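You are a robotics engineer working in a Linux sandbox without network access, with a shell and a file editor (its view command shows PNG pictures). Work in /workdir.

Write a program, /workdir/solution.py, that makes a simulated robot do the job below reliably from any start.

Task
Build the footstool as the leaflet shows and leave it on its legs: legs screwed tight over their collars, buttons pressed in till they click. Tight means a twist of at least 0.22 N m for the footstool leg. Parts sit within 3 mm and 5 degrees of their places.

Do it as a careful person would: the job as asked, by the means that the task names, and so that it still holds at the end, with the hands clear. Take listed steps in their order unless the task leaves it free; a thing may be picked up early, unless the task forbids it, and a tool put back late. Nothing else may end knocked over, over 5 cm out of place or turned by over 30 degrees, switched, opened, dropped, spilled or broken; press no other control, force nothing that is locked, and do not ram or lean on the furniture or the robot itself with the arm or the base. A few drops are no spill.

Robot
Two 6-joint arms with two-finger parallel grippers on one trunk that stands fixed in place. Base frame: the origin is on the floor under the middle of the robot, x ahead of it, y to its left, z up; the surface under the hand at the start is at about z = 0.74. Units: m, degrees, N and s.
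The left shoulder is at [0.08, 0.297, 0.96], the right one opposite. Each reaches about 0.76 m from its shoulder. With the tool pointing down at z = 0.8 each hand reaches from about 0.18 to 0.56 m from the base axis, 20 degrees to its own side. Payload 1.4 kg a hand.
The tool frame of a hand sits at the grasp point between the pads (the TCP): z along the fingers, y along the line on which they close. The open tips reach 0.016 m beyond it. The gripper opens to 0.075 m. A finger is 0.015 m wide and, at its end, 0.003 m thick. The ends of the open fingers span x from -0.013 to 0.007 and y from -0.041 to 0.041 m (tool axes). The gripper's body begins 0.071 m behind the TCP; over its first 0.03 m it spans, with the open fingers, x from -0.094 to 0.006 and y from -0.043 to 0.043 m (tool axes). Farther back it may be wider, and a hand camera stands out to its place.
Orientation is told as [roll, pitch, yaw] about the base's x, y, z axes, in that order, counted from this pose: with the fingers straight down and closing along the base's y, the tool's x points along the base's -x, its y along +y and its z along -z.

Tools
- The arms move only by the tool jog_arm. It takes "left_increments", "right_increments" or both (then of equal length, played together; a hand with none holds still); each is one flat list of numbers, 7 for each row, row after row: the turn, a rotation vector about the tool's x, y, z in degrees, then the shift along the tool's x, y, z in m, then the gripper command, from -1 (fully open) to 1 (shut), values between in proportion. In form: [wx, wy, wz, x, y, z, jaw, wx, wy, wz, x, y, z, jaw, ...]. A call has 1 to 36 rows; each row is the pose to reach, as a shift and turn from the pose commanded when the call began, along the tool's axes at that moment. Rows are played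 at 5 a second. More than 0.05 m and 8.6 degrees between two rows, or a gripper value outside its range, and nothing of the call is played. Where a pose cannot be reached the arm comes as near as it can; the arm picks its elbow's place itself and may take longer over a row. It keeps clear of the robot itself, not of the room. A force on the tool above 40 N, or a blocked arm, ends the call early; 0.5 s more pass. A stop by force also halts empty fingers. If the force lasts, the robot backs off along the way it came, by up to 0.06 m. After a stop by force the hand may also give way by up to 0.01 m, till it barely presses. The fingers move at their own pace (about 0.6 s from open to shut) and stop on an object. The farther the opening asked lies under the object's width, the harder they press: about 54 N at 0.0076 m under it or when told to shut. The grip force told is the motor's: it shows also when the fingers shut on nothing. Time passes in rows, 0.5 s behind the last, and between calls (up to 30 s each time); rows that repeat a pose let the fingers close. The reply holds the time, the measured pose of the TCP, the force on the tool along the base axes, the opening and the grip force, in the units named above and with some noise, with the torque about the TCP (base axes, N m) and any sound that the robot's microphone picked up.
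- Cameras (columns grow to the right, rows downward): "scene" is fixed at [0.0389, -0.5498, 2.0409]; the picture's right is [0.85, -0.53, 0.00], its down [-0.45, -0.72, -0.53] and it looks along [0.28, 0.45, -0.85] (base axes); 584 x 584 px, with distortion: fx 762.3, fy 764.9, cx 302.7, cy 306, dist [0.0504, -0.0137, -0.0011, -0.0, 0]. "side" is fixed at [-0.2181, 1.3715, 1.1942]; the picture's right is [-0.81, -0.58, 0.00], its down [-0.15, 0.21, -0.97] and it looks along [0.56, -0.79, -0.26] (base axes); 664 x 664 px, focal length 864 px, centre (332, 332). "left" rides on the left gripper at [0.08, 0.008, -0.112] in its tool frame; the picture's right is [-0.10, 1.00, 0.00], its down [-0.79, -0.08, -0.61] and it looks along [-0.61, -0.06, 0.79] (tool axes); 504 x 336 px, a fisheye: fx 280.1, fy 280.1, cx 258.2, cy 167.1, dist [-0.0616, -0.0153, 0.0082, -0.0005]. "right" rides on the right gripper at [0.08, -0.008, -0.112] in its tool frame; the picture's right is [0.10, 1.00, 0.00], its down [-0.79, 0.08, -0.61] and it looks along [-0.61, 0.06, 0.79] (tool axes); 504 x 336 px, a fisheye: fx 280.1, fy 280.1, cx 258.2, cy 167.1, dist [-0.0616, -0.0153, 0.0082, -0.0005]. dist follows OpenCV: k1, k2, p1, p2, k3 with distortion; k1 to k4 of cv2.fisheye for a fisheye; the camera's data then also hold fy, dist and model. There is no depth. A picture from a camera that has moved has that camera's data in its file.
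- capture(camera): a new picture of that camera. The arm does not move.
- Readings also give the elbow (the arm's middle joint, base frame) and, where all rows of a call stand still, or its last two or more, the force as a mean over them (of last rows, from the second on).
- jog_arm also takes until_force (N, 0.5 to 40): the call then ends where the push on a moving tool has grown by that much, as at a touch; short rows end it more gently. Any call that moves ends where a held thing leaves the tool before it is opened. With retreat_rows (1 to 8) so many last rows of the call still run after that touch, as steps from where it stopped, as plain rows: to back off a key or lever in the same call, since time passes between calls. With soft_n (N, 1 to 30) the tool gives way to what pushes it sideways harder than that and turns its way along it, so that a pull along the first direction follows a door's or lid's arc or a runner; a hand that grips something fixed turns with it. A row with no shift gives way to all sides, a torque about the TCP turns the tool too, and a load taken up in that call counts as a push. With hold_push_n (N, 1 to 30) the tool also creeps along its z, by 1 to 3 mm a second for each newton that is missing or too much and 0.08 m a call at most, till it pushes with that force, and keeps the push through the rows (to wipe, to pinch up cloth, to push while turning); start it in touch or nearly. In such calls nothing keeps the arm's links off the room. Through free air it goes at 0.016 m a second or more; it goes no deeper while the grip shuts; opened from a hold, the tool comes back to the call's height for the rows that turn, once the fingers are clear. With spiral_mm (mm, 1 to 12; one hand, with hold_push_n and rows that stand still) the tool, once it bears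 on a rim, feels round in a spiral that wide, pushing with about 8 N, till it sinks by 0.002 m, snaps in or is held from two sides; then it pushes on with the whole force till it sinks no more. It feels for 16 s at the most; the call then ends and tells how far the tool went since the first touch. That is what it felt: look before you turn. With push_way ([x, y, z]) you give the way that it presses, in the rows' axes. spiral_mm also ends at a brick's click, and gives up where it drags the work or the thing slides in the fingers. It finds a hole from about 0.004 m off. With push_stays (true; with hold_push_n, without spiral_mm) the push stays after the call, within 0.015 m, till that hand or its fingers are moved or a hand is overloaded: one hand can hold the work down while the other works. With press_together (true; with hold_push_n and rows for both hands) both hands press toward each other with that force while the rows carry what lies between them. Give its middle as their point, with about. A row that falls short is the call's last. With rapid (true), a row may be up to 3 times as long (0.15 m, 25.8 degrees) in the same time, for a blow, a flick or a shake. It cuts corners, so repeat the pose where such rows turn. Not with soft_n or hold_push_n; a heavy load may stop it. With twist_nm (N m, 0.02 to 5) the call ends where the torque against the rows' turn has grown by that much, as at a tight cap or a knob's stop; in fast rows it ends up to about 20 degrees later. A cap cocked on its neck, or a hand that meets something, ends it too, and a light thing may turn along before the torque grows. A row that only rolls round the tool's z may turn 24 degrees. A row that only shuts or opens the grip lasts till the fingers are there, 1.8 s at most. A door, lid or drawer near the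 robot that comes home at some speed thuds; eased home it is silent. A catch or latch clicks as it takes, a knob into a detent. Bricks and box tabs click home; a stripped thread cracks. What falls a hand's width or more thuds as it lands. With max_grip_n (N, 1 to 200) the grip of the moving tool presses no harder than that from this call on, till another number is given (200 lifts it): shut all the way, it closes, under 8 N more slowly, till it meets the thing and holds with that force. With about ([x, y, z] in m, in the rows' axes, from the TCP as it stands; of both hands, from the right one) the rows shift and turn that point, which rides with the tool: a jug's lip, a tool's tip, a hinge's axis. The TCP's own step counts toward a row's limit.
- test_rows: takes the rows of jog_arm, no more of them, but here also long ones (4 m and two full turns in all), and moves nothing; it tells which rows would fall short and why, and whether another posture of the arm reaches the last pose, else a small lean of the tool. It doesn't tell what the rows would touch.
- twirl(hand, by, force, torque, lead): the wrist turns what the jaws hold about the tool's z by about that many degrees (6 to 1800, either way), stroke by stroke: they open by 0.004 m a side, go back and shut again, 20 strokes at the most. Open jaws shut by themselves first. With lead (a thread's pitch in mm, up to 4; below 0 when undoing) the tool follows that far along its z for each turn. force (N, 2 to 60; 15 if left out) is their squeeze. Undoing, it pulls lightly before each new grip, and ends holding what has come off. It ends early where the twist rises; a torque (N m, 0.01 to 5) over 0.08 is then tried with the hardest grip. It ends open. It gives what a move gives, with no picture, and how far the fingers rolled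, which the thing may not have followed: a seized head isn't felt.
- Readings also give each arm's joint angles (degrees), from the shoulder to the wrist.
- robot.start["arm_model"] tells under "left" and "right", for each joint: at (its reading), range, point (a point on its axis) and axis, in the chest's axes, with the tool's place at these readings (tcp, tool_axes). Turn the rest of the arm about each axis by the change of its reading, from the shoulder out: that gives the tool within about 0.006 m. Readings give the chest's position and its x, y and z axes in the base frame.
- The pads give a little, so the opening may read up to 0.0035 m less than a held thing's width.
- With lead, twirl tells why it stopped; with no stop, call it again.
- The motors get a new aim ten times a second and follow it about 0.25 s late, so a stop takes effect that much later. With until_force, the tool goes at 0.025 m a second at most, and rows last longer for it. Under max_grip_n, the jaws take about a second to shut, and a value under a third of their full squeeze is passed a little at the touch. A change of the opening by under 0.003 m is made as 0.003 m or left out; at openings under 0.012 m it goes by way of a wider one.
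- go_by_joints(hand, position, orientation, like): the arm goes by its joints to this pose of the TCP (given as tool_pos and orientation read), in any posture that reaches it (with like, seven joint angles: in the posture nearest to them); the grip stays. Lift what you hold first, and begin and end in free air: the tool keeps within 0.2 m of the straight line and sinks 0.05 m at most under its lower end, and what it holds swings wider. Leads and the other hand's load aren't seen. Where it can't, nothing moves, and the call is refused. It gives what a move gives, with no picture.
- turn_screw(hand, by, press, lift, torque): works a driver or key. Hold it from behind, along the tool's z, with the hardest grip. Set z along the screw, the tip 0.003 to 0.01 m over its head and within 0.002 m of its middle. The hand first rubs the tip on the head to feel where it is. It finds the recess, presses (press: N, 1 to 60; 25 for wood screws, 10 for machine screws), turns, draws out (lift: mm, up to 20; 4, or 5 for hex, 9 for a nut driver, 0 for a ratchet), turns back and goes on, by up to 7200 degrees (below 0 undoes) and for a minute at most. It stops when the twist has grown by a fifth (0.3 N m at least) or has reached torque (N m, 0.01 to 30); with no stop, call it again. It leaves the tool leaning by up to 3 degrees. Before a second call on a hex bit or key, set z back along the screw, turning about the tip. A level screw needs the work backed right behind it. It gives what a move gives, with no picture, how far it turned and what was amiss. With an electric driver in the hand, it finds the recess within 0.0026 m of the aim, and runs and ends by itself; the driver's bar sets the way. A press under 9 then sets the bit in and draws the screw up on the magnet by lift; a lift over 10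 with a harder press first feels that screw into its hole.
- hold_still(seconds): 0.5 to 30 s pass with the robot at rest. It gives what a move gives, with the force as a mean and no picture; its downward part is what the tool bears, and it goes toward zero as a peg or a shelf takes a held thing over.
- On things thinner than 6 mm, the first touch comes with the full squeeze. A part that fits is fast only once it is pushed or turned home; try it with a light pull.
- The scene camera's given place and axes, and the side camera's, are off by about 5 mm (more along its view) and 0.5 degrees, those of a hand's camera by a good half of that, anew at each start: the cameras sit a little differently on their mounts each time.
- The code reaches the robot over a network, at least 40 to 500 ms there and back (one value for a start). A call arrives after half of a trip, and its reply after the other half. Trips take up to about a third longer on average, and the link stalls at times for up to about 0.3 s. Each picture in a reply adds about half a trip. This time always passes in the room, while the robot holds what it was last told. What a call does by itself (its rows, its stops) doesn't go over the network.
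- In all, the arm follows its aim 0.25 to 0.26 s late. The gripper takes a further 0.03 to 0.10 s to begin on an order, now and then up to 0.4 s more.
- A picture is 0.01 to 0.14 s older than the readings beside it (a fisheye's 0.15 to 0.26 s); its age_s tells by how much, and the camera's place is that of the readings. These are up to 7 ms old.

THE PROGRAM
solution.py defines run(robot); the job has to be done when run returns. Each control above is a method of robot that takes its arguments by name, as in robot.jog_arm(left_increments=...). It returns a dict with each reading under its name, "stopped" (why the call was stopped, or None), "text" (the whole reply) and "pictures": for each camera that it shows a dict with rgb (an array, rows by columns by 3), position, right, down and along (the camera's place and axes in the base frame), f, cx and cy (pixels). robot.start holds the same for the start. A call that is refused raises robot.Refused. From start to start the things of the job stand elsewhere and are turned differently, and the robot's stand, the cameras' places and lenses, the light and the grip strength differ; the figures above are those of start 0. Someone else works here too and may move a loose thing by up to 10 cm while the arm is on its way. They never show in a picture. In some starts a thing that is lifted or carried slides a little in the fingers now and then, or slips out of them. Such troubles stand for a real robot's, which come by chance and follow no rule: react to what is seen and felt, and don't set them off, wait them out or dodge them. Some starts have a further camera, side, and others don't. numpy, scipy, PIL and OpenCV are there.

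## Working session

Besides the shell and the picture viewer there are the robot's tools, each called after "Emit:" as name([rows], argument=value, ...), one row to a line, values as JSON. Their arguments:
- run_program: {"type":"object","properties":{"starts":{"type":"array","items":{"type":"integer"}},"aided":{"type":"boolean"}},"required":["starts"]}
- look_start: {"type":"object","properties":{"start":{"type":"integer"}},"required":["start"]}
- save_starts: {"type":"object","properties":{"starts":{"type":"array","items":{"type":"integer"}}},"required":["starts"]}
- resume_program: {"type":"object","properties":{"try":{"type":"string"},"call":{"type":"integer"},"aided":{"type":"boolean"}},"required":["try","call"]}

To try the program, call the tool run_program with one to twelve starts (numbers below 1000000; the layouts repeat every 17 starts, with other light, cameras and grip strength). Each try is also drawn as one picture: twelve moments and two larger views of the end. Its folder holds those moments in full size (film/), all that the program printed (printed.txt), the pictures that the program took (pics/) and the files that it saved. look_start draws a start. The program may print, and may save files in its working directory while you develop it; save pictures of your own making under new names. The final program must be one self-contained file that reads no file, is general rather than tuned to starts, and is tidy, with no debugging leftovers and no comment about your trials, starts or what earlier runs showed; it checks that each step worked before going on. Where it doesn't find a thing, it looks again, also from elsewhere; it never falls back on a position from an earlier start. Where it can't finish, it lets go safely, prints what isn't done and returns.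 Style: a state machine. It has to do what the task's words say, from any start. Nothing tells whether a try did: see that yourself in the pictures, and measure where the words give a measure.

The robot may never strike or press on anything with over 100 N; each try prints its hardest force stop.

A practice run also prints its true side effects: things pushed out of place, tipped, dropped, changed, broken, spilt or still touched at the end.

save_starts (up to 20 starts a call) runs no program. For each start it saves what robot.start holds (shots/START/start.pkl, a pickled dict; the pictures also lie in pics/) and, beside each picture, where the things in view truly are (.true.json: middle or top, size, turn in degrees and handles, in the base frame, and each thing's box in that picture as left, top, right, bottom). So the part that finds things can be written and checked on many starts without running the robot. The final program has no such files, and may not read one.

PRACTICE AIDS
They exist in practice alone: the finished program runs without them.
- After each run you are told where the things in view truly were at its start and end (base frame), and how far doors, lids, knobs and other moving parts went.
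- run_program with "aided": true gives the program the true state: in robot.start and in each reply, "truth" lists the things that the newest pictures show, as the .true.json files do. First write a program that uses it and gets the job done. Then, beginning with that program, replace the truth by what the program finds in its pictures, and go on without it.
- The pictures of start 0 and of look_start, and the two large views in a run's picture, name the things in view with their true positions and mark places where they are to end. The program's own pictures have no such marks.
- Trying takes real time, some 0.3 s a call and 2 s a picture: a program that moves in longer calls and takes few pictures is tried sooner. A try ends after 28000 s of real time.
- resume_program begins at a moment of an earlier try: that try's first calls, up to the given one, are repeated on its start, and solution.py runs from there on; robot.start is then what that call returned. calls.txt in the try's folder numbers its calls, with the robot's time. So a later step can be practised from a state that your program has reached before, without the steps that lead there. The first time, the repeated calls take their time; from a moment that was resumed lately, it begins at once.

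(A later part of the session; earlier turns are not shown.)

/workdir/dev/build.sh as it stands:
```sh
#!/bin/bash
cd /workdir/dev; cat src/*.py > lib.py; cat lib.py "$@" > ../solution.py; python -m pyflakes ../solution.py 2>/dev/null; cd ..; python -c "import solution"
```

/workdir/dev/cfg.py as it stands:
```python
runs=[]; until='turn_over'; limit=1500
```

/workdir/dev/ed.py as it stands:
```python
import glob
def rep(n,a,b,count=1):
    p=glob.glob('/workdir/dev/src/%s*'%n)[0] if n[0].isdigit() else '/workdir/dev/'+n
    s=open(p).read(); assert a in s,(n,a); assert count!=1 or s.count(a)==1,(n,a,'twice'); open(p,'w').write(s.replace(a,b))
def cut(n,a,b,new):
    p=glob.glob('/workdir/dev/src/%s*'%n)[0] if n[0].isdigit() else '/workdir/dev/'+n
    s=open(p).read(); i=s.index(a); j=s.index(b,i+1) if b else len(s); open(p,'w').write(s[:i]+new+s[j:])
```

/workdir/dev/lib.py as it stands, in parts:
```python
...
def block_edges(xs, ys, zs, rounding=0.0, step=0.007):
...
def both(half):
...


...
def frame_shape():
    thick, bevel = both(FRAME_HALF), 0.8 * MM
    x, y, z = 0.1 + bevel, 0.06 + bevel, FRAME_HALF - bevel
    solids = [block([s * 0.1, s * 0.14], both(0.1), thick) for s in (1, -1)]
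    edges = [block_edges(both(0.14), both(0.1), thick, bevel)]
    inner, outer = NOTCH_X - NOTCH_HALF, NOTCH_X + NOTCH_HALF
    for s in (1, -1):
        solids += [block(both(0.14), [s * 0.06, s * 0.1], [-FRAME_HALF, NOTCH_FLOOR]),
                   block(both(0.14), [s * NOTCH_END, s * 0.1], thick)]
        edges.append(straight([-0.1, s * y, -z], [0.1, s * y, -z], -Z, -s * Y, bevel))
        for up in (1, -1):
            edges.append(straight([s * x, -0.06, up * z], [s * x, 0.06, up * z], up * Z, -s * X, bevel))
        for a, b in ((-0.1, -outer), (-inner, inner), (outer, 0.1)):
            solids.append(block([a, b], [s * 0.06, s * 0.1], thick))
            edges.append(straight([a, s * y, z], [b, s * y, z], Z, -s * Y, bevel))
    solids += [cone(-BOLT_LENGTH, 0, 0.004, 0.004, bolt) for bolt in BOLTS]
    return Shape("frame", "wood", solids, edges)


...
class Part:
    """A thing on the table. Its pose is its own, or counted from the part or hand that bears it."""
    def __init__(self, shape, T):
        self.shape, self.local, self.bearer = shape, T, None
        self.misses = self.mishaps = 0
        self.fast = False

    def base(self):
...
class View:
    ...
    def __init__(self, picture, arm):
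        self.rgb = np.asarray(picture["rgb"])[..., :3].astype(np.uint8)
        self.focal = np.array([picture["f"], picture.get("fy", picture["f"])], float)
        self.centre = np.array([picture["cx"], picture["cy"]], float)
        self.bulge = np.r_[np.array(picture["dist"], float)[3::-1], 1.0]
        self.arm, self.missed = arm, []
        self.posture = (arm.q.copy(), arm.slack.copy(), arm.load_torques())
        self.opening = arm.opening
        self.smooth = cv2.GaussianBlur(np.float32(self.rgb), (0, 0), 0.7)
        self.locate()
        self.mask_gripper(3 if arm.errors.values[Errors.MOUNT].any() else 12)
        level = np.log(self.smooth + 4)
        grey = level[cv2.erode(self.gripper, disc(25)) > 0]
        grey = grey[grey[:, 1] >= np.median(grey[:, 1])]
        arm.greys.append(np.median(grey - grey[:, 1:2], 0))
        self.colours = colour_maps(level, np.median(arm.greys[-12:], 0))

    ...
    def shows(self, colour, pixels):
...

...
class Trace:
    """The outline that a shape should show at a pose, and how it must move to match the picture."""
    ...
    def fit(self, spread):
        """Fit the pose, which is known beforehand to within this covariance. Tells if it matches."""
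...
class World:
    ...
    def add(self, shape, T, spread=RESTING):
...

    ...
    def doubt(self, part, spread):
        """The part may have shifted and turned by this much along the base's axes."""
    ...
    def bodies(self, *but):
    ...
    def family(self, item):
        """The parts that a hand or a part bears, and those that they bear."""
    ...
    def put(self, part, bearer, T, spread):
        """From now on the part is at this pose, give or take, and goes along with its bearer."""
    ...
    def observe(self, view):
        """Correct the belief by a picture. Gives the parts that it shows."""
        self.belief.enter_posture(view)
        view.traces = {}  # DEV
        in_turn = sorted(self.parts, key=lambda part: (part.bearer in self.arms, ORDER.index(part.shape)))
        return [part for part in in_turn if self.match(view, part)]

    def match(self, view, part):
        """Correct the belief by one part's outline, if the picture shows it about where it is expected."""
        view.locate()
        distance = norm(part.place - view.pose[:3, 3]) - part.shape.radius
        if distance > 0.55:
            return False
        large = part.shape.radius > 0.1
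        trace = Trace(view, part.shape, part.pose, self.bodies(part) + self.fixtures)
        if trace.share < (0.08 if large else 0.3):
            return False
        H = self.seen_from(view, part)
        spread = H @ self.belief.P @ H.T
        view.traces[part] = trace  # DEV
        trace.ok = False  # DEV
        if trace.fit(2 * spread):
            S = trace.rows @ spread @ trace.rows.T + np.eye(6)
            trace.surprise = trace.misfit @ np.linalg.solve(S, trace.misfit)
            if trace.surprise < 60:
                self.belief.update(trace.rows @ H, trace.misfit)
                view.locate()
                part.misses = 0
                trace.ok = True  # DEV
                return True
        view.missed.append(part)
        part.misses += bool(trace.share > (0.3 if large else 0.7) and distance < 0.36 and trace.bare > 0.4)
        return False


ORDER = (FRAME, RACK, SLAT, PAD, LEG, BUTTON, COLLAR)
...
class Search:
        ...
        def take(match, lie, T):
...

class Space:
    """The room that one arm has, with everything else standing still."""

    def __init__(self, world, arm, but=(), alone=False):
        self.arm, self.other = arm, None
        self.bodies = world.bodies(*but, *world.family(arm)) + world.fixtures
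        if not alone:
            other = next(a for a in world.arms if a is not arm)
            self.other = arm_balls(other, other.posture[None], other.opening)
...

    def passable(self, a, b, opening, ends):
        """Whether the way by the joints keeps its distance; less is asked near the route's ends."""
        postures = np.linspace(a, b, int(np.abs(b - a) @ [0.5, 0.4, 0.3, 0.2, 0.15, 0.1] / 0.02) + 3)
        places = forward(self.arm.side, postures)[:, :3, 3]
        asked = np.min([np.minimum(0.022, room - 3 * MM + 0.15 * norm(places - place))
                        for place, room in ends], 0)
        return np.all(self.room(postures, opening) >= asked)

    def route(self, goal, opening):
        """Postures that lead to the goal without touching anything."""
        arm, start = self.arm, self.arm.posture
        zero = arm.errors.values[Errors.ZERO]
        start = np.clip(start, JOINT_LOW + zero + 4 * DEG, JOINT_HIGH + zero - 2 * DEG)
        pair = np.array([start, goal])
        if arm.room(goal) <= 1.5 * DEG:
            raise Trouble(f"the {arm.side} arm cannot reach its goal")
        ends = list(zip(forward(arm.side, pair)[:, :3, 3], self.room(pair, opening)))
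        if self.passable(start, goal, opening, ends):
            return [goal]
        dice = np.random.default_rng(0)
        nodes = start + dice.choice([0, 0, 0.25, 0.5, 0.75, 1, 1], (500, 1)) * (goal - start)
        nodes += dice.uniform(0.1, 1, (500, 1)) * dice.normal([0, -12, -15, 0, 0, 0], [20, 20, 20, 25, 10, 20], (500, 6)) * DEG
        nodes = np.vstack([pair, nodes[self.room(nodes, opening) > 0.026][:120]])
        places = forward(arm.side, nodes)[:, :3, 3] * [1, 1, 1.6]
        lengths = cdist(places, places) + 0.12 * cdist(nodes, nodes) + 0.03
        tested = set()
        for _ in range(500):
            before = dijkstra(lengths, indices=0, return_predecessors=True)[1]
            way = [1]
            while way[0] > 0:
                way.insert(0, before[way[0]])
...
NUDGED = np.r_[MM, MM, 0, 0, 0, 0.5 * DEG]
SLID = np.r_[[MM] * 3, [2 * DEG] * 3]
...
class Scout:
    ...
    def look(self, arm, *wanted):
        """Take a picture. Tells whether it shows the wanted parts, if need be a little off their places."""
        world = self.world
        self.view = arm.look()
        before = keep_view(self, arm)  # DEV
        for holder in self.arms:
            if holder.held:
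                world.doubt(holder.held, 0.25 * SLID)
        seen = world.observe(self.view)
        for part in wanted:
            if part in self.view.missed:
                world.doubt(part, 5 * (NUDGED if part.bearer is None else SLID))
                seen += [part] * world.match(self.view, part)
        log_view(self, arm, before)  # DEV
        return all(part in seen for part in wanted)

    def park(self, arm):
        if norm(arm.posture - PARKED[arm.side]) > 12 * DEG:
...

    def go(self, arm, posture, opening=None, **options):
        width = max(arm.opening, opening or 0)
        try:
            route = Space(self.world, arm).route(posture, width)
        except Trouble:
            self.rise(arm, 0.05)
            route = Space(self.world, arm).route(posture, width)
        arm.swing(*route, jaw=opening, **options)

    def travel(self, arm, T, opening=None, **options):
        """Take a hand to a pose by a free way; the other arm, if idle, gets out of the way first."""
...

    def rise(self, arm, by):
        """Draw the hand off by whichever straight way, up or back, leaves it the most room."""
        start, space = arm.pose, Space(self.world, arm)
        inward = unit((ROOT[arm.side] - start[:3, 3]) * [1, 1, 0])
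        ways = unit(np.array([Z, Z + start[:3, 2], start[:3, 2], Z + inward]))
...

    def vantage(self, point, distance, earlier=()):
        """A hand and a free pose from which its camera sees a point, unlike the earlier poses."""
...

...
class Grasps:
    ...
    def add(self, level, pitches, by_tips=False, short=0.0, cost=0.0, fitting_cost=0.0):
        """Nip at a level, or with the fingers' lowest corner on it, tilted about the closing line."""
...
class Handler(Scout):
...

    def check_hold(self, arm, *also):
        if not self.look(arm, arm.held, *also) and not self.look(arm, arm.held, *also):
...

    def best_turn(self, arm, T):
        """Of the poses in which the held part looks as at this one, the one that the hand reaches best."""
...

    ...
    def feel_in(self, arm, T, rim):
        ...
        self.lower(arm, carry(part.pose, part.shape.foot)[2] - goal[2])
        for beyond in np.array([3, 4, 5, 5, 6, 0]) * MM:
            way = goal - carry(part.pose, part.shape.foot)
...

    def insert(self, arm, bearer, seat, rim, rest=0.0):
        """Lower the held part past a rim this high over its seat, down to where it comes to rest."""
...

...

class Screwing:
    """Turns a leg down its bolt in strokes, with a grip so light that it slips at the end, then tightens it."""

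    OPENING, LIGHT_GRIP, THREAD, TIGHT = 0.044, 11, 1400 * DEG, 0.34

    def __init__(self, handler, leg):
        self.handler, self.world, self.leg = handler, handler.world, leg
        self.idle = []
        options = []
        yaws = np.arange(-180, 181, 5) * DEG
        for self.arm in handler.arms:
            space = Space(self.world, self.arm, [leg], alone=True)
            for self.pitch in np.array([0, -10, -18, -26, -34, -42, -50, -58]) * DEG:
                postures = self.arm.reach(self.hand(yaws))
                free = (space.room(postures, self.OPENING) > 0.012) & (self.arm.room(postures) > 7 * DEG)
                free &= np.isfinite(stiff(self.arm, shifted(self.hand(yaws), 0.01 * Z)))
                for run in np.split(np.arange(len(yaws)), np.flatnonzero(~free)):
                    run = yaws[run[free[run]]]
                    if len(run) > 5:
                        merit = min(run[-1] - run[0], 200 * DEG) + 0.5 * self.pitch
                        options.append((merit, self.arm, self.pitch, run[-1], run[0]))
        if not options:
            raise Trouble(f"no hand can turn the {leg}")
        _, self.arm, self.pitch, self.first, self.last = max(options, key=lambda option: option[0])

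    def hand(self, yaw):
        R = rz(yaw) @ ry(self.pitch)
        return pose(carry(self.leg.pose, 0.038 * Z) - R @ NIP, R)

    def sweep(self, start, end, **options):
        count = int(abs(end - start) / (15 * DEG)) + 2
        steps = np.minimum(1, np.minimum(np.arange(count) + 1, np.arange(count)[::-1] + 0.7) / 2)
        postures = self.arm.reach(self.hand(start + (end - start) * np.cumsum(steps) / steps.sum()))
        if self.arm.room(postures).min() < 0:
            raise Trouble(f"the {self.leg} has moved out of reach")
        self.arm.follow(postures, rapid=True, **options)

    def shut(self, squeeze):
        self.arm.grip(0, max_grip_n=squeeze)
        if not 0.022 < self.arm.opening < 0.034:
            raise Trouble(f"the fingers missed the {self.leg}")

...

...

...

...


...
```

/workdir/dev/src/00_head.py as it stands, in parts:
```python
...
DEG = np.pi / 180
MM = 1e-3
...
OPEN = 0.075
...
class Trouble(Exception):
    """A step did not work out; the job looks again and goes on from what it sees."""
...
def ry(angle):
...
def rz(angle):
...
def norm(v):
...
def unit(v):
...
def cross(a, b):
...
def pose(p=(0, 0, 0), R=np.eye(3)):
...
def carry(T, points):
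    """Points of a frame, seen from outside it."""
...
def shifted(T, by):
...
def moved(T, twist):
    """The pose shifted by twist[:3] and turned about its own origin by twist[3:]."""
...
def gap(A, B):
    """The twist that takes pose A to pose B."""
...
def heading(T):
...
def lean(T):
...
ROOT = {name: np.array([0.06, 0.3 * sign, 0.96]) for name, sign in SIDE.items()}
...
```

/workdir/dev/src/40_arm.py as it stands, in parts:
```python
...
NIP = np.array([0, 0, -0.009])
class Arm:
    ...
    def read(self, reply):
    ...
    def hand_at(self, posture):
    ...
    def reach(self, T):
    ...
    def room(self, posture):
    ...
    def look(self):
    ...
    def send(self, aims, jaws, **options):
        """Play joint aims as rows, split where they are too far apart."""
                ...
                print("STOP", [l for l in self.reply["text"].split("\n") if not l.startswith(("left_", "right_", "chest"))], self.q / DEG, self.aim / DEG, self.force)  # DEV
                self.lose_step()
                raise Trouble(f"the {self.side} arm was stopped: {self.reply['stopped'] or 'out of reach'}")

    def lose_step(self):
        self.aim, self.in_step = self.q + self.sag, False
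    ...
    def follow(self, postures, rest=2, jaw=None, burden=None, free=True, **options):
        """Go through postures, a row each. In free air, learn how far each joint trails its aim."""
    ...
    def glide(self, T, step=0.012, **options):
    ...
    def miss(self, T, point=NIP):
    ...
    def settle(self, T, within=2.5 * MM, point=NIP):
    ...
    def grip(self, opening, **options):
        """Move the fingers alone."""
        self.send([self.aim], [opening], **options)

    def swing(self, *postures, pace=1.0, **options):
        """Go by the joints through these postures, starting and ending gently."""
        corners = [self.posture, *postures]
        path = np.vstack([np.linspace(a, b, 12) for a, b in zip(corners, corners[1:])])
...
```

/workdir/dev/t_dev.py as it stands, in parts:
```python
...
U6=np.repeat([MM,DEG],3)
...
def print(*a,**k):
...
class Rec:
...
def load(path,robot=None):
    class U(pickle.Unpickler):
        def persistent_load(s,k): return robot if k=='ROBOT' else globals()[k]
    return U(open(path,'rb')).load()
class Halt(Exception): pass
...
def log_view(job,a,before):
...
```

View /workdir/view/a.png

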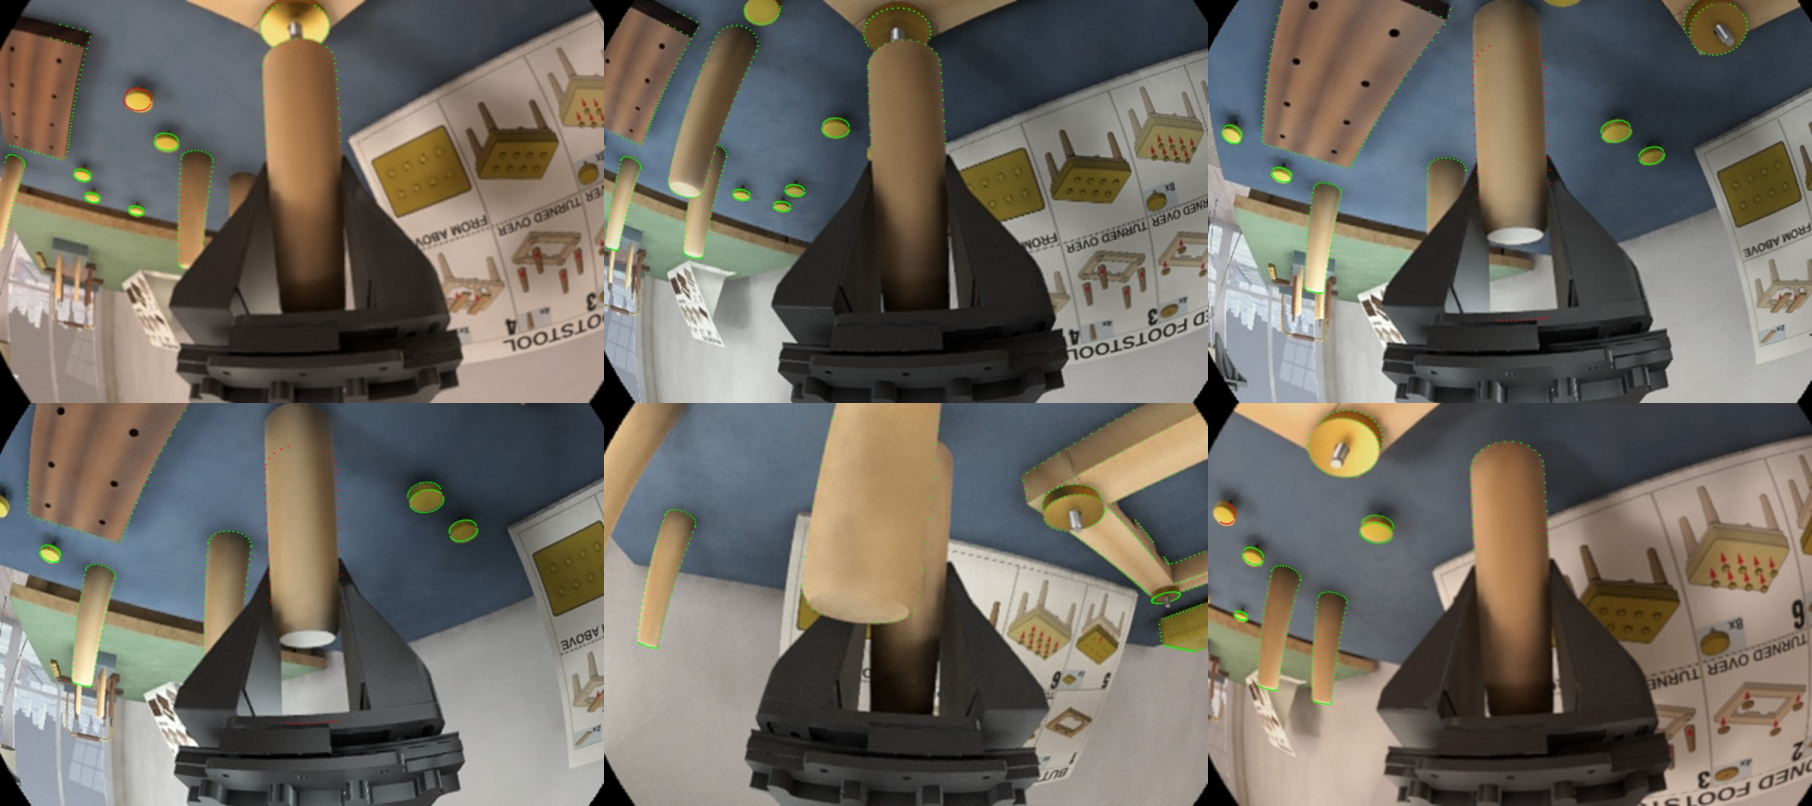

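```bash
cd /workdir/dev; grep -h "left the tool" ../runs/018_start9/log.txt | cut -c1-400; python - <<'EOF'
from ed import *
rep('50','''class Space:''','''def ways_off(arm, T):
    """Straight ways by which a hand may leave a pose, the more natural ones first."""
    inward, ahead, back = unit((ROOT[arm.side] - T[:3, 3]) * [1, 1, 0]), T[:3, 0], T[:3, 2]
    return unit(np.array([Z, Z + back, back, Z + inward, back - ahead, back + ahead, 0.2 * Z - ahead]))


class Space:''')
rep('50','''        if arm.room(goal) <= 1.5 * DEG:
            raise Trouble(f"the {arm.side} arm cannot reach its goal")
''','')
rep('50','''        nodes = np.vstack([pair, nodes[self.room(nodes, opening) > 0.026][:120]])''','''        leads = np.vstack([arm.reach(shifted(T, by * ways_off(arm, T)))
                           for T in arm.hand_at(pair) for by in (0.04, 0.08)])
        nodes = np.vstack([pair, leads[self.room(leads, opening) > 0], nodes[self.room(nodes, opening) > 0.026][:120]])''')
rep('50','''    def passable(''','''    def way_off(self, T, by, opening):
        """The pose this far from a given one whose straight way leaves the most room."""
        ways = by * ways_off(self.arm, T)
        rooms = [self.room(self.arm.reach(shifted(T, np.linspace(0.2, 1, 5)[:, None] * way)), opening) for way in ways]
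        best = np.argmax([room.min() + 0.2 * room.mean() - 0.7 * MM * i for i, room in enumerate(rooms)])
        if rooms[best].min() > -1:
            return shifted(T, ways[best])
        return self.way_off(T, by / 2, opening) if by > 0.015 else T

    def passable(''')
cut('55','    def go(','    def travel','''    def go(self, arm, posture, opening=None, **options):
        if arm.room(posture) <= 1.5 * DEG:
            raise Trouble(f"the {arm.side} arm cannot reach its goal")
        route = Space(self.world, arm).route(posture, max(arm.opening, opening or 0))
        arm.swing(*route, jaw=opening, **options)

''')
cut('55','    def rise(','    def vantage','''    def rise(self, arm, by):
        arm.glide(Space(self.world, arm).way_off(arm.pose, by, arm.opening))

''')
cut('55','        seen = world.observe(self.view)','    def park','''        world.observe(self.view)
        for part in wanted:
            if part in self.view.missed:
                world.doubt(part, 5 * (NUDGED if part.bearer is None else SLID))
                world.match(self.view, part)
        log_view(self, arm, before)  # DEV
        return self.view.seen.issuperset(wanted)

''')
rep('10','self.arm, self.missed = arm, []','self.arm, self.seen, self.missed = arm, set(), set()')
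rep('30','''Correct the belief by a picture. Gives the parts that it shows.''','''Correct the belief by a picture, and note in the view which parts it shows and which it should.''')
cut('30','        in_turn = sorted','    def match','''        for part in sorted(self.parts, key=lambda part: (part.bearer in self.arms, ORDER.index(part.shape))):
            self.match(view, part)

    def find_again(self, view, part, guesses, spread):
        """Look for a part at each of these poses, give or take. Tells whether it is at one of them."""
        others, best = self.bodies(part, *self.family(part)) + self.fixtures, None
        for T in guesses:
            trace = Trace(view, part.shape, T, others)
            if trace.share > 0.3 and trace.fit(np.diag(spread ** 2)) and trace.match > (best.match if best else 0.7):
                best = trace
        if best:
            self.put(part, part.bearer, moved(best.start, best.twist), spread)
        return bool(best) and self.match(view, part)

''')
rep('30','trace.share < (0.08 if large else 0.3)','trace.contour.sum() < 8 or trace.share < 0.3 and not large')
rep('30','''                part.misses = 0
''','''                part.misses = 0
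                view.seen.add(part)
                view.missed.discard(part)
''')
rep('30','view.missed.append(part)','view.missed.add(part)')
rep('05','edges = [block_edges(both(0.14), both(0.1), thick, bevel)]','edges = [block_edges(both(0.14), both(0.1), thick, bevel, 0.005)]')
cut('60','    def check_hold','    def best_turn','''    def check_hold(self, arm, *bearer):
        """See how the part sits in the fingers, where it may have slid, and that its bearer-to-be is there."""
        part, world = arm.held, self.world
        for _ in range(2):
            self.look(arm, part, *bearer)
            if part in self.view.missed:
                swung = arm.pose @ pose(NIP, ry(np.array([0, -14, 14, -30, 30]) * DEG)) @ shifted(part.local, -NIP)
                sunk = np.arange(0, min(0.045, part.shape.radius), 0.008)
                world.find_again(self.view, part, np.vstack([shifted(swung, -by * Z) for by in sunk]), 3 * SLID)
                print("slid", part in self.view.seen, part.local[:3, 3] / MM, lean(part.pose) / DEG)  # DEV
            if part not in self.view.missed and all(self.view.seen & {one, *world.family(one)} for one in bearer):
                return
        raise Trouble(f"the {part} or its place is not seen as expected")

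''')
cut('60','        for beyond in np.array','    def insert','''        beyond, last = 0.0, np.zeros(3)
        for strokes_left in range(7)[::-1]:
            way = goal - carry(part.pose, part.shape.foot)
            print("  feel", -way / MM, arm.force)  # DEV
            beyond = min(beyond + 2.5 * MM, 0.011) if norm(way - last) < 1.5 * MM else 5 * MM
            if way[2] > -2.5 * MM or norm(way[:2]) > 0.012 or not strokes_left:
                return way[2] > -2.5 * MM and norm(way[:2]) < 5 * MM
            ahead, last = unit((way + self.dice.normal(0, 0.4 * MM, 3)) * [1, 1, 0]), way
            stroke = np.arange(0, norm(way[:2]) + beyond, 1.5 * MM)[:, None] * ahead + way * Z
            arm.follow(arm.reach(shifted(arm.pose, stroke)), free=False)

''')
rep('40','''                self.lose_step()
                raise''','''                self.lose_step()
                if "twist" in str(self.reply["stopped"]):
                    return
                raise''')
rep('05','''        self.fast = False
''','''        self.fast, self.turned = False, 0.0
''')
cut('65','class Screwing',None,'''class Screwing:
    """Turns a leg down its bolt in strokes, slowly and by feel near the thread's end, then tightens it."""

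    OPENING, GRIP, FREE_TURN, TIGHT = 0.044, 30, 1330 * DEG, 0.34

    def __init__(self, handler, leg):
        self.handler, self.world, self.leg = handler, handler.world, leg
        options = []
        yaws = np.arange(-180, 181, 5) * DEG
        for self.arm in handler.arms:
            space = Space(self.world, self.arm, [leg], alone=True)
            for self.pitch in np.array([10, 0, -10, -18, -26, -34, -42, -50, -58]) * DEG:
                postures = self.arm.reach(self.hand(yaws))
                free = (space.room(postures, self.OPENING) > 0.012) & (self.arm.room(postures) > 7 * DEG)
                for run in np.split(np.arange(len(yaws)), np.flatnonzero(~free)):
                    run = yaws[run[free[run]]]
                    if len(run) > 5:
                        merit = min(run[-1] - run[0], 200 * DEG) + self.pitch
                        options.append((merit, self.arm, self.pitch, run[-1], run[0]))
        if not options:
            raise Trouble(f"no hand can turn the {leg}")
        _, self.arm, self.pitch, self.first, self.last = max(options, key=lambda option: option[0])

    def hand(self, yaw):
        R = rz(yaw) @ ry(self.pitch)
        return pose(carry(self.leg.pose, 0.038 * Z) - R @ NIP, R)

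    def yaw(self):
        middle = (self.first + self.last) / 2
        return middle + heading(rz(-middle) @ self.arm.pose[:3, :3] @ ry(-self.pitch))

    def sweep(self, end, step=15 * DEG, **options):
        start = self.yaw()
        count = int(abs(end - start) / step) + 2
        steps = np.minimum(1, np.minimum(np.arange(count) + 1, np.arange(count)[::-1] + 0.7) / 2)
        postures = self.arm.reach(self.hand(start + (end - start) * np.cumsum(steps) / steps.sum()))
        if self.arm.room(postures).min() < 0:
            raise Trouble(f"the {self.leg} has moved out of reach")
        self.arm.follow(postures, rapid=step > 7 * DEG, rest=1, **options)

    def shut(self, squeeze):
        self.arm.grip(0, max_grip_n=squeeze)
        if not 0.022 < self.arm.opening < 0.034:
            raise Trouble(f"the fingers missed the {self.leg}")

    def twist(self):
        arm = self.arm
        return (arm.torque + cross(arm.pose[:3, 3] - self.leg.place, arm.force))[2]

    def watch(self):
        self.world.doubt(self.leg.bearer, 2 * NUDGED)
        self.world.doubt(self.leg, np.eye(6)[2] * MM)
        if not self.handler.look(self.arm, self.leg.bearer, self.leg) and not self.handler.look(self.arm, self.leg):
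            raise Trouble(f"the {self.leg} is not seen on its bolt")

    def run(self):
        arm, leg, middle = self.arm, self.leg, (self.first + self.last) / 2
        print("screw", arm.side, self.pitch / DEG, self.first / DEG, self.last / DEG)  # DEV
        before = leg.bearer.pose  # DEV
        self.handler.travel(arm, Space(self.world, arm).way_off(self.hand(middle), 0.045, self.OPENING), self.OPENING)
        self.watch()
        arm.glide(self.hand(middle))
        while not leg.fast:
            if leg.turned > 2.2 * self.FREE_TURN:
                raise Trouble(f"the {leg} turns without getting tight")
            if self.stroke():
                self.tighten(middle + 10 * DEG)
        print("frame moved", gap(before, leg.bearer.pose) / U6)  # DEV
        self.handler.rise(arm, 0.045)

    def stroke(self):
        """Go back, grip, turn and let go. Tells whether the turn met resistance."""
        arm, leg = self.arm, self.leg
        self.sweep(self.first)
        arm.settle(self.hand(self.first), 4 * MM)
        m1 = arm.miss(self.hand(self.first)) / MM  # DEV
        self.shut(self.GRIP)
        free_end = max(self.last, self.first - self.FREE_TURN + leg.turned)
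        if free_end < self.first - 30 * DEG:
            self.sweep(free_end, free=False)
        if free_end > self.last + 15 * DEG:
            self.sweep(self.last, 5 * DEG, free=False, twist_nm=0.15)
        leg.turned += self.first - self.yaw()
        resisted, astray = arm.reply["stopped"] or self.twist() > 0.25, arm.miss(self.hand(self.yaw()))
        print("stroke %.0f twist %.2f" % (leg.turned / DEG, self.twist()), m1, astray / MM, arm.force, arm.opening)  # DEV
        arm.grip(self.OPENING)
        if norm(astray) > 6 * MM:
            self.watch()
        return resisted

    def tighten(self, yaw):
        """Turn on in small steps with the hardest grip, bearing down so that the frame stays."""
        arm = self.arm
        self.sweep(yaw + 4 * DEG)
        self.watch()
        arm.glide(self.hand(yaw))
        unloaded, twists = self.twist(), []
        self.shut(200)
        arm.burden_at = NIP
        while len(twists) < 8 and not self.leg.fast:
            yaw -= 3 * DEG
            arm.glide(self.hand(yaw), 0.004, burden=6 * Z, free=False)
            twists.append(self.twist() - unloaded)
            self.leg.fast = len(twists) > 2 and min(twists[-2:]) > self.TIGHT
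        arm.follow([arm.posture], burden=np.zeros(3), free=False, rest=0)
        arm.grip(self.OPENING)
        self.watch()
        print("tighten", round(unloaded, 2), np.array(twists), "leg height %.1f" % (self.leg.local[2, 3] / MM + 85.5))  # DEV
''')
rep('40','''        """Move the fingers alone."""
        self.send([self.aim], [opening], **options)''','''        """Move the fingers alone."""
        self.jaw = opening
        row = [0.0] * 6 + [float(np.clip(1 - 2 * opening / OPEN, -1, 1))]
        self.read(self.robot.jog_arm(**{self.side + "_increments": row}, **options))
        if self.reply["stopped"]:
            self.lose_step()''')
rep('t_dev.py','''    return U(open(path,'rb')).load()''','''    Part.turned=0.0
    return U(open(path,'rb')).load()''')
EOF
grep "=== legs" ../runs/018_start{5,15,14}/log.txt | head -30; echo "runs=['018']; until='turn_over'; limit=300" > cfg.py; ./build.sh t_dev.py
```

```text
STOP ['time: 315.6', "left joints allow a turn about the tool's z of: [140.0, -90.0]", 'heard: thud', 'stopped in row 7 (left hand): the held thing left the tool; the commanded pose is now the measured one'] [-49.08  22.38  -5.91 -57.51   1.    24.18] [  1.54   4.99  46.97 -62.95  26.28  67.1 ] [ 0.2 -0.3 -0.4]
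collars: the left arm was stopped: stopped in row 7 (left hand): the held thing left the tool; the commanded pose is now the measured one
../runs/018_start5/log.txt:=== legs call 151 t 278 cpu 16
../runs/018_start5/log.txt:=== legs call 154 t 290 cpu 17
../runs/018_start5/log.txt:=== legs call 157 t 298 cpu 20
../runs/018_start5/log.txt:=== legs call 160 t 301 cpu 20
../runs/018_start5/log.txt:=== legs call 163 t 305 cpu 20
../runs/018_start5/log.txt:=== legs call 166 t 308 cpu 20
../runs/018_start5/log.txt:=== legs call 169 t 311 cpu 20
../runs/018_start5/log.txt:=== legs call 172 t 314 cpu 20
../runs/018_start5/log.txt:=== legs call 175 t 318 cpu 20
../runs/018_start15/log.txt:=== legs call 198 t 324 cpu 20
../runs/018_start15/log.txt:=== legs call 201 t 333 cpu 22
../runs/018_start15/log.txt:=== legs call 232 t 379 cpu 24
../runs/018_start15/log.txt:=== legs call 359 t 608 cpu 27
../runs/018_start15/log.txt:=== legs call 406 t 685 cpu 31
../runs/018_start15/log.txt:=== legs call 495 t 855 cpu 32
../runs/018_start14/log.txt:=== legs call 147 t 261 cpu 18
../runs/018_start14/log.txt:=== legs call 157 t 282 cpu 19
../runs/018_start14/log.txt:=== legs call 195 t 337 cpu 21
../runs/018_start14/log.txt:=== legs call 275 t 506 cpu 22
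../runs/018_start14/log.txt:=== legs call 318 t 578 cpu 25
../runs/018_start14/log.txt:=== legs call 339 t 617 cpu 26
../runs/018_start14/log.txt:=== legs call 360 t 653 cpu 26
../runs/018_start14/log.txt:=== legs call 424 t 768 cpu 27
```

Emit:
resume_program(try="018_start14", call=195, aided=true)

```text
start 14: the program ran to its end; ended at 488 s after 74 calls; force stops 0; side effects: stool leg is still touched; picture: runs/019_start14/film.png
truly, at the start (base frame, m): footstool frame middle [0.537, 0.109, 0.762], turned -102.0 degrees; leg collar middle [0.262, 0.096, 0.744], turned -103.0 degrees; leg collar middle [0.306, -0.353, 0.744], turned 0.0 degrees; leg collar middle [0.641, -0.429, 0.744], turned -149.0 degrees; leg collar middle [0.268, -0.218, 0.744], turned -140.0 degrees; footstool slat middle [0.349, 0.16, 0.746], turned 172.0 degrees; footstool slat middle [0.264, -0.083, 0.746], turned -4.0 degrees; footstool pad middle [0.598, 0.501, 0.767], turned -2.0 degrees; footstool leg middle [0.603, -0.126, 0.805], turned -136.0 degrees; footstool leg middle [0.598, -0.295, 0.805], turned -105.0 degrees; footstool leg middle [0.539, -0.156, 0.805], turned 91.0 degrees; footstool leg middle [0.76, -0.32, 0.805], turned -50.0 degrees; footstool button middle [0.48, -0.135, 0.751], turned 140.0 degrees; footstool button middle [0.337, 0.023, 0.751], turned -162.0 degrees; footstool button middle [0.467, -0.416, 0.751], turned -15.0 degrees; footstool button middle [0.379, -0.053, 0.751], turned 10.0 degrees
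truly, at the end (base frame, m): footstool frame middle [0.555, 0.104, 0.762], turned -111.0 degrees; leg collar middle [0.587, -0.033, 0.769], turned -153.0 degrees; leg collar middle [0.441, 0.022, 0.769], turned -51.0 degrees; leg collar middle [0.523, 0.243, 0.769], turned -33.0 degrees; leg collar middle [0.669, 0.188, 0.769], turned -85.0 degrees; footstool slat middle [0.349, 0.16, 0.746], turned 172.0 degrees; footstool slat middle [0.264, -0.083, 0.746], turned -4.0 degrees; footstool pad middle [0.598, 0.501, 0.767], turned -2.0 degrees; footstool leg middle [0.335, -0.392, 0.805], turned 134.0 degrees; footstool leg middle [0.598, -0.295, 0.805], turned -105.0 degrees; footstool leg middle [0.587, -0.034, 0.838], turned 98.0 degrees; footstool leg middle [0.76, -0.32, 0.805], turned -50.0 degrees; footstool button middle [0.48, -0.135, 0.751], turned 140.0 degrees; footstool button middle [0.337, 0.023, 0.751], turned -162.0 degrees; footstool button middle [0.467, -0.416, 0.751], turned -15.0 degrees; footstool button middle [0.379, -0.053, 0.751], turned 10.0 degrees
resumed /workdir/runs/018_start14/state_195_336.9.pkl 0.0045
ended ('legs', 269, 488.1) t 488.1 real 527 cpu 2
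```

```bash
cd /workdir; cut -c1-330 runs/019_start14/log.txt | grep -v "see\|nudge"
```

```text
=== legs call 196 t 338 cpu 1
screw right -58.00000000000001 85.0 -29.999999999999996
stroke 114 twist 0.06 [ 0.95 -1.5   1.25] [-4.81  0.36  2.64] [-3.8 -5.2  0. ] 0.0271
stroke 228 twist 0.23 [-0.41 -0.85 -0.  ] [-4.12  2.36  0.89] [-4.7 -4.5  0.8] 0.0264
stroke 342 twist 0.08 [-2.99 -0.71 -0.27] [-3.06  3.2   1.7 ] [-2.7 -5.3 -1.1] 0.0271
stroke 456 twist 0.11 [ 0.33  0.25 -2.01] [-5.25  2.02 -2.23] [-3.6 -4.   0.9] 0.0261
stroke 569 twist 0.03 [ 0.61 -2.38 -0.3 ] [-4.06  1.7   0.77] [-3.4 -5.  -0.1] 0.0271
stroke 683 twist 0.05 [ 0.06 -0.94  0.1 ] [-3.31  1.05  2.12] [-3.7 -4.7 -0.5] 0.0274
stroke 797 twist 0.07 [ 0.61 -0.94  0.55] [-2.19  1.54  2.43] [-3.1 -5.  -1. ] 0.0271
stroke 911 twist 0.10 [ 1.5  -2.58  0.49] [-3.63  1.37  1.36] [-3.3 -4.5  0.1] 0.0274
stroke 1024 twist 0.18 [ 1.62 -0.82  1.11] [-3.03  0.18  2.08] [-4.6 -5.3  1.3] 0.0267
stroke 1138 twist 0.18 [ 1.21 -1.02  1.39] [-2.64  1.14  2.92] [-4.4 -4.4  1. ] 0.0271
stroke 1252 twist 0.07 [ 2.55 -0.3   0.56] [-4.71  2.16 -0.28] [-2.9 -4.8  1. ] 0.0271
stroke 1366 twist 0.14 [ 0.03 -0.25  1.03] [-3.17  3.19  0.63] [-2.5 -6.   0.2] 0.0271
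stroke 1481 twist 0.06 [ 2.93 -0.9   1.7 ] [-3.93  4.6   0.4 ] [-3.8 -5.6  0.6] 0.0264
stroke 1595 twist 0.11 [-1.15 -1.65 -1.42] [-4.    3.63  0.06] [-3.7 -5.5 -1.1] 0.0271
STOP ['time: 487.0', "right joints allow a turn about the tool's z of: [130.0, -100.0]", 'stopped in row 10 (right hand): the torque grew by the amount asked; the commanded pose is now the measured one'] [ 21.57  40.37   0.2  -97.29  21.6   10.91] [ 37.89  61.5  -42.71 -47.42 -50.43 -55.49] [-3.  -1.6  1.5]
legs: the right arm was stopped: stopped in row 10 (right hand): the torque grew by the amount asked; the commanded pose is now the measured one
=== legs call 269 t 488 cpu 2
```

```bash
cd /workdir; cat dev/t_pad.py | cut -c1-220; ls runs | tr '\n' ' '; for r in 013 014; do echo; echo $r; cut -c1-200 runs/${r}_start9/printed.txt | tail -25; done
```

```text
def run(robot):
    robot,w=restore(robot,'wedge'); arm,R=w.arms; h=Handler(w); pad=[p for p in w.parts if p.shape is PAD][0]
    w.fixtures.append((Shape('l',None,[block([.68,.9],[0,.46],[.74,1.0])],[np.zeros((0,10))]),np.eye(4)))
    T=arm.pose; way=unit(np.array([-0.48,0.88,0])); P0=pad.pose
    arm.glide(shifted(T,way*.045),.004,free=False); T=arm.pose
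    arm.grip(0,max_grip_n=200)
    lev=moved(T,np.r_[0,0,-.012,cross(way,Z)*20*DEG])
    w.put(pad,arm,T@inv(lev)@pad.pose,np.r_[5,4,5,3,3,3]*U6); arm.held=pad; arm.burden_at=pad.local[:3,3]
    up=moved(T,np.r_[0,0,.1,cross(way,Z)*10*DEG]); arm.glide(up,burden=-4.5*Z); h.look(arm); print(pad.local,arm.sag/DEG)
    arm.swing(arm.reach(pose([.52,.45,1.03],rz(-30*DEG)@lev[:3,:3])),pace=.6); h.look(arm); print(arm.sag/DEG,pad.place/MM,lean(pad.pose)/DEG)
    V=[]
    for P in ((.5,.24,.9,0,-80,65),(.55,.22,.87,0,-80,85)):
        h.travel(R,placed(*P)); h.look(R); v=R.look(); v.arm=None; V.append(v.__dict__); robot.hold_still(seconds=.5); print(pad.place/MM,lean(pad.pose)/DEG,[t for t in robot.truth if 'pad' in t['name']])
    pickle.dump((V,pad.pose),open('under.pkl','wb'))
    R.swing(*Space(w,R).route(PARK*[-1,1,1,1,1,1],.075))
    arm.swing(arm.reach(up),pace=.6); arm.glide(T,burden=0*Z,free=False); arm.grip(OPEN); arm.held=None
    w.put(pad,None,P0,RESTING*2); arm.glide(shifted(T,-way*.05),free=False); arm.glide(shifted(arm.pose,.08*Z)); h.look(arm); print(gap(P0,pad.pose)/U6)
    b=min((p for p in w.parts if p.shape is BUTTON),key=lambda p:norm(p.place-ROOT['left']))
    hole=min(PAD.holes,key=lambda q:norm(carry(pad.pose,q)-[.4,.5,.8]))
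    arm,G,goal=h.choose(b,GRASPS[BUTTON],pad.pose@pose(hole+.004*Z,ALL_ROUND),[arm]); loc=inv(pad.pose)@goal
    h.pick(arm,b,GRASPS[BUTTON],G); tip=-.018*Z
    h.travel(arm,shifted(goal,.05*Z)@inv(b.local)); h.look(arm); goal=pad.pose@loc
    h.hover(arm,goal,tip,.018); goal=pad.pose@loc
    robot.hold_still(seconds=.5); save(w,'button')
    h.lower(arm,h.height(arm,goal)-.006); print('down',(carry(b.pose,tip)-carry(goal,tip))/MM,arm.force); h.look(arm)
    h.wiggle(arm,tip,1.5*MM); print('wig',(carry(b.pose,tip)-carry(goal,tip))/MM,arm.force); h.look(arm)
    h.release(arm,pad,b.pose,np.r_[1,1,2,2,2,.1]*U6,.025); h.look(arm); print((b.place-goal[:3,3])/MM)
    arm.grip(0); T=shifted(arm.pose,-.01*Z)
    top=goal[:3,3]+.0115*Z; arm.nudge(NIP,top); T=nip_at(top,arm.pose[:3,:3])
    for f in (0,5,10,15,20,25):
        arm.glide(T,.004,burden=f*Z,free=False); print(f,arm.miss(T)/MM,arm.force,{k:v for k,v in arm.reply.items() if k[:4] not in('left','righ','ches','text','trut','pict')},[t for t in robot.truth if norm(t['centre']-
    arm.glide(shifted(T,.03*Z),burden=0*Z); arm.grip(OPEN); h.look(arm)
002_start0 004_start1 004_start4 004_start5 004_start9 005_start0 005_start10 005_start11 005_start12 005_start13 005_start14 005_start16 005_start2 005_start3 005_start6 005_start7 005_start8 006_start4 006_start9 007_start9 008_start9 009_start9 010_start9 011_start9 012_start9 013_start9 014_start9 015_start14 015_start3 015_start9 016_start9 017_start9 018_start1 018_start14 018_start15 018_start4 018_start5 018_start9 019_start14 
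013
see 1  hand corr [ 0.36 -0.38  0.28  0.07 -0.06 -0.06] pad:0.93/4
[[ 0.93 -0.37 -0.03 -0.04]
 [ 0.02 -0.04  1.   -0.  ]
 [-0.37 -0.93 -0.03 -0.09]
 [ 0.    0.    0.    1.  ]] [-0.06  0.56 -1.38  1.13  1.22  1.11]
see 2  hand corr [ 0.06 -0.21  0.01 -0.   -0.   -0.02] pad:0.86/1
[-0.07 -0.15 -0.53  0.28  0.42  0.26] [ 519.31  544.82 1028.01] 2.836690435216699
see 3  hand corr [-0.31  0.03 -0.38 -0.05  0.08  0.02] !pad:0.19/-1
[ 519.31  544.82 1028.01] 2.836690435216699 [{'name': 'footstool pad', 'centre': [0.523, 0.545, 1.043], 'size': [0.3, 0.22, 0.055], 'yaw': 0.0, 'tilt': 11, 'foot_top_z': [0.992, 1.094]}]
see 4  hand corr [-0.1   0.08  1.57  0.14 -0.17  0.05] !pad:0.11/-1
[ 519.32  544.84 1028.01] 2.839554119083628 [{'name': 'footstool pad', 'centre': [0.523, 0.545, 1.043], 'size': [0.3, 0.22, 0.055], 'yaw': 0.0, 'tilt': 11, 'foot_top_z': [0.992, 1.094]}]
Traceback (most recent call last):
  File "solution.py", line 1581, in run
    R.swing(*Space(w,R).route(PARK*[-1,1,1,1,1,1],.075))
             ~~~~~~~~~~~~~~~~^^^^^^^^^^^^^^^^^^^^^^^^^^
  File "solution.py", line 1348, in route
    raise Trouble(f"the {arm.side} arm finds no free way")
<run_path>.Trouble: the right arm finds no free way

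014
in hand [ -3.38   0.17 -12.22] lean 0.5052743079694627
  nudge [ -0.07  -0.77 -19.37]
  nudge [  1.63   0.16 -18.44]
  nudge [  1.68   0.18 -17.52]
  nudge [ -0.57  -1.01 -17.8 ]
  nudge [  1.45   0.55 -16.36]
SAVED button at call 63
down [-0.33 -0.18  5.69] [ 0.3 -0.2  1.6]
see 6  hand corr [-0.17  0.11  0.21  0.02  0.01  0.02] but:0.93/1
wig [-0.31 -0.05  3.64] [ 1.7 -1.4  4. ]
see 7  hand corr [ 0.24 -0.22  0.   -0.04 -0.03 -0.06] but:0.93/1
see 8  hand corr [-0.55  0.28 -0.03  0.01  0.06  0.09] 
[-0.25 -0.93  3.09]
  nudge [  3.68   0.46 -18.52]
  nudge [ -1.17  -0.95 -19.57]
  nudge [  1.19   1.36 -19.28]
  nudge [  0.17   0.97 -19.58]
  nudge [  0.15   0.86 -19.86]
0 [-0.57 -1.51 -4.8 ] [ 0. -1.  3.] {'stopped': None, 'time': 166.2} [{'name': 'footstool button', 'centre': [0.367, 0.505, 0.796], 'size': [0.026, 0.026, 0.022], 'yaw': -117.0, 'tilt': 0, 'foot_top_z
5 [-0.28 -1.94 -4.07] [-1.1 -1.2  7.3] {'stopped': None, 'time': 168.0} [{'name': 'footstool button', 'centre': [0.367, 0.506, 0.796], 'size': [0.026, 0.026, 0.022], 'yaw': -117.0, 'tilt': 1, 'foot_to
10 [-0.21 -2.32 -3.17] [-1.3  0.1 14. ] {'stopped': None, 'time': 169.8, 'heard': 'snap'} [{'name': 'footstool button', 'centre': [0.367, 0.505, 0.795], 'size': [0.026, 0.026, 0.022], 'yaw': -117.0, '
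15 [-0.23 -2.21 -3.02] [-0.7 -1.  19. ] {'stopped': None, 'time': 171.4} [{'name': 'footstool button', 'centre': [0.367, 0.505, 0.795], 'size': [0.026, 0.026, 0.022], 'yaw': -117.0, 'tilt': 0, 'foot_t
20 [2.41 4.16 0.79] [-1.6 -1.4 23.2] {'stopped': None, 'time': 173.0} [{'name': 'footstool button', 'centre': [0.366, 0.5, 0.793], 'size': [0.026, 0.026, 0.022], 'yaw': -118.0, 'tilt': 6, 'foot_top_z'
25 [2.93 4.67 3.26] [-1.  -1.9 24.9] {'stopped': None, 'time': 174.8} [{'name': 'footstool button', 'centre': [0.366, 0.5, 0.793], 'size': [0.026, 0.026, 0.022], 'yaw': -118.0, 'tilt': 6, 'foot_top_z'
see 9  hand corr [ 0.4  -0.14  0.21 -0.02 -0.07 -0.07] 
```

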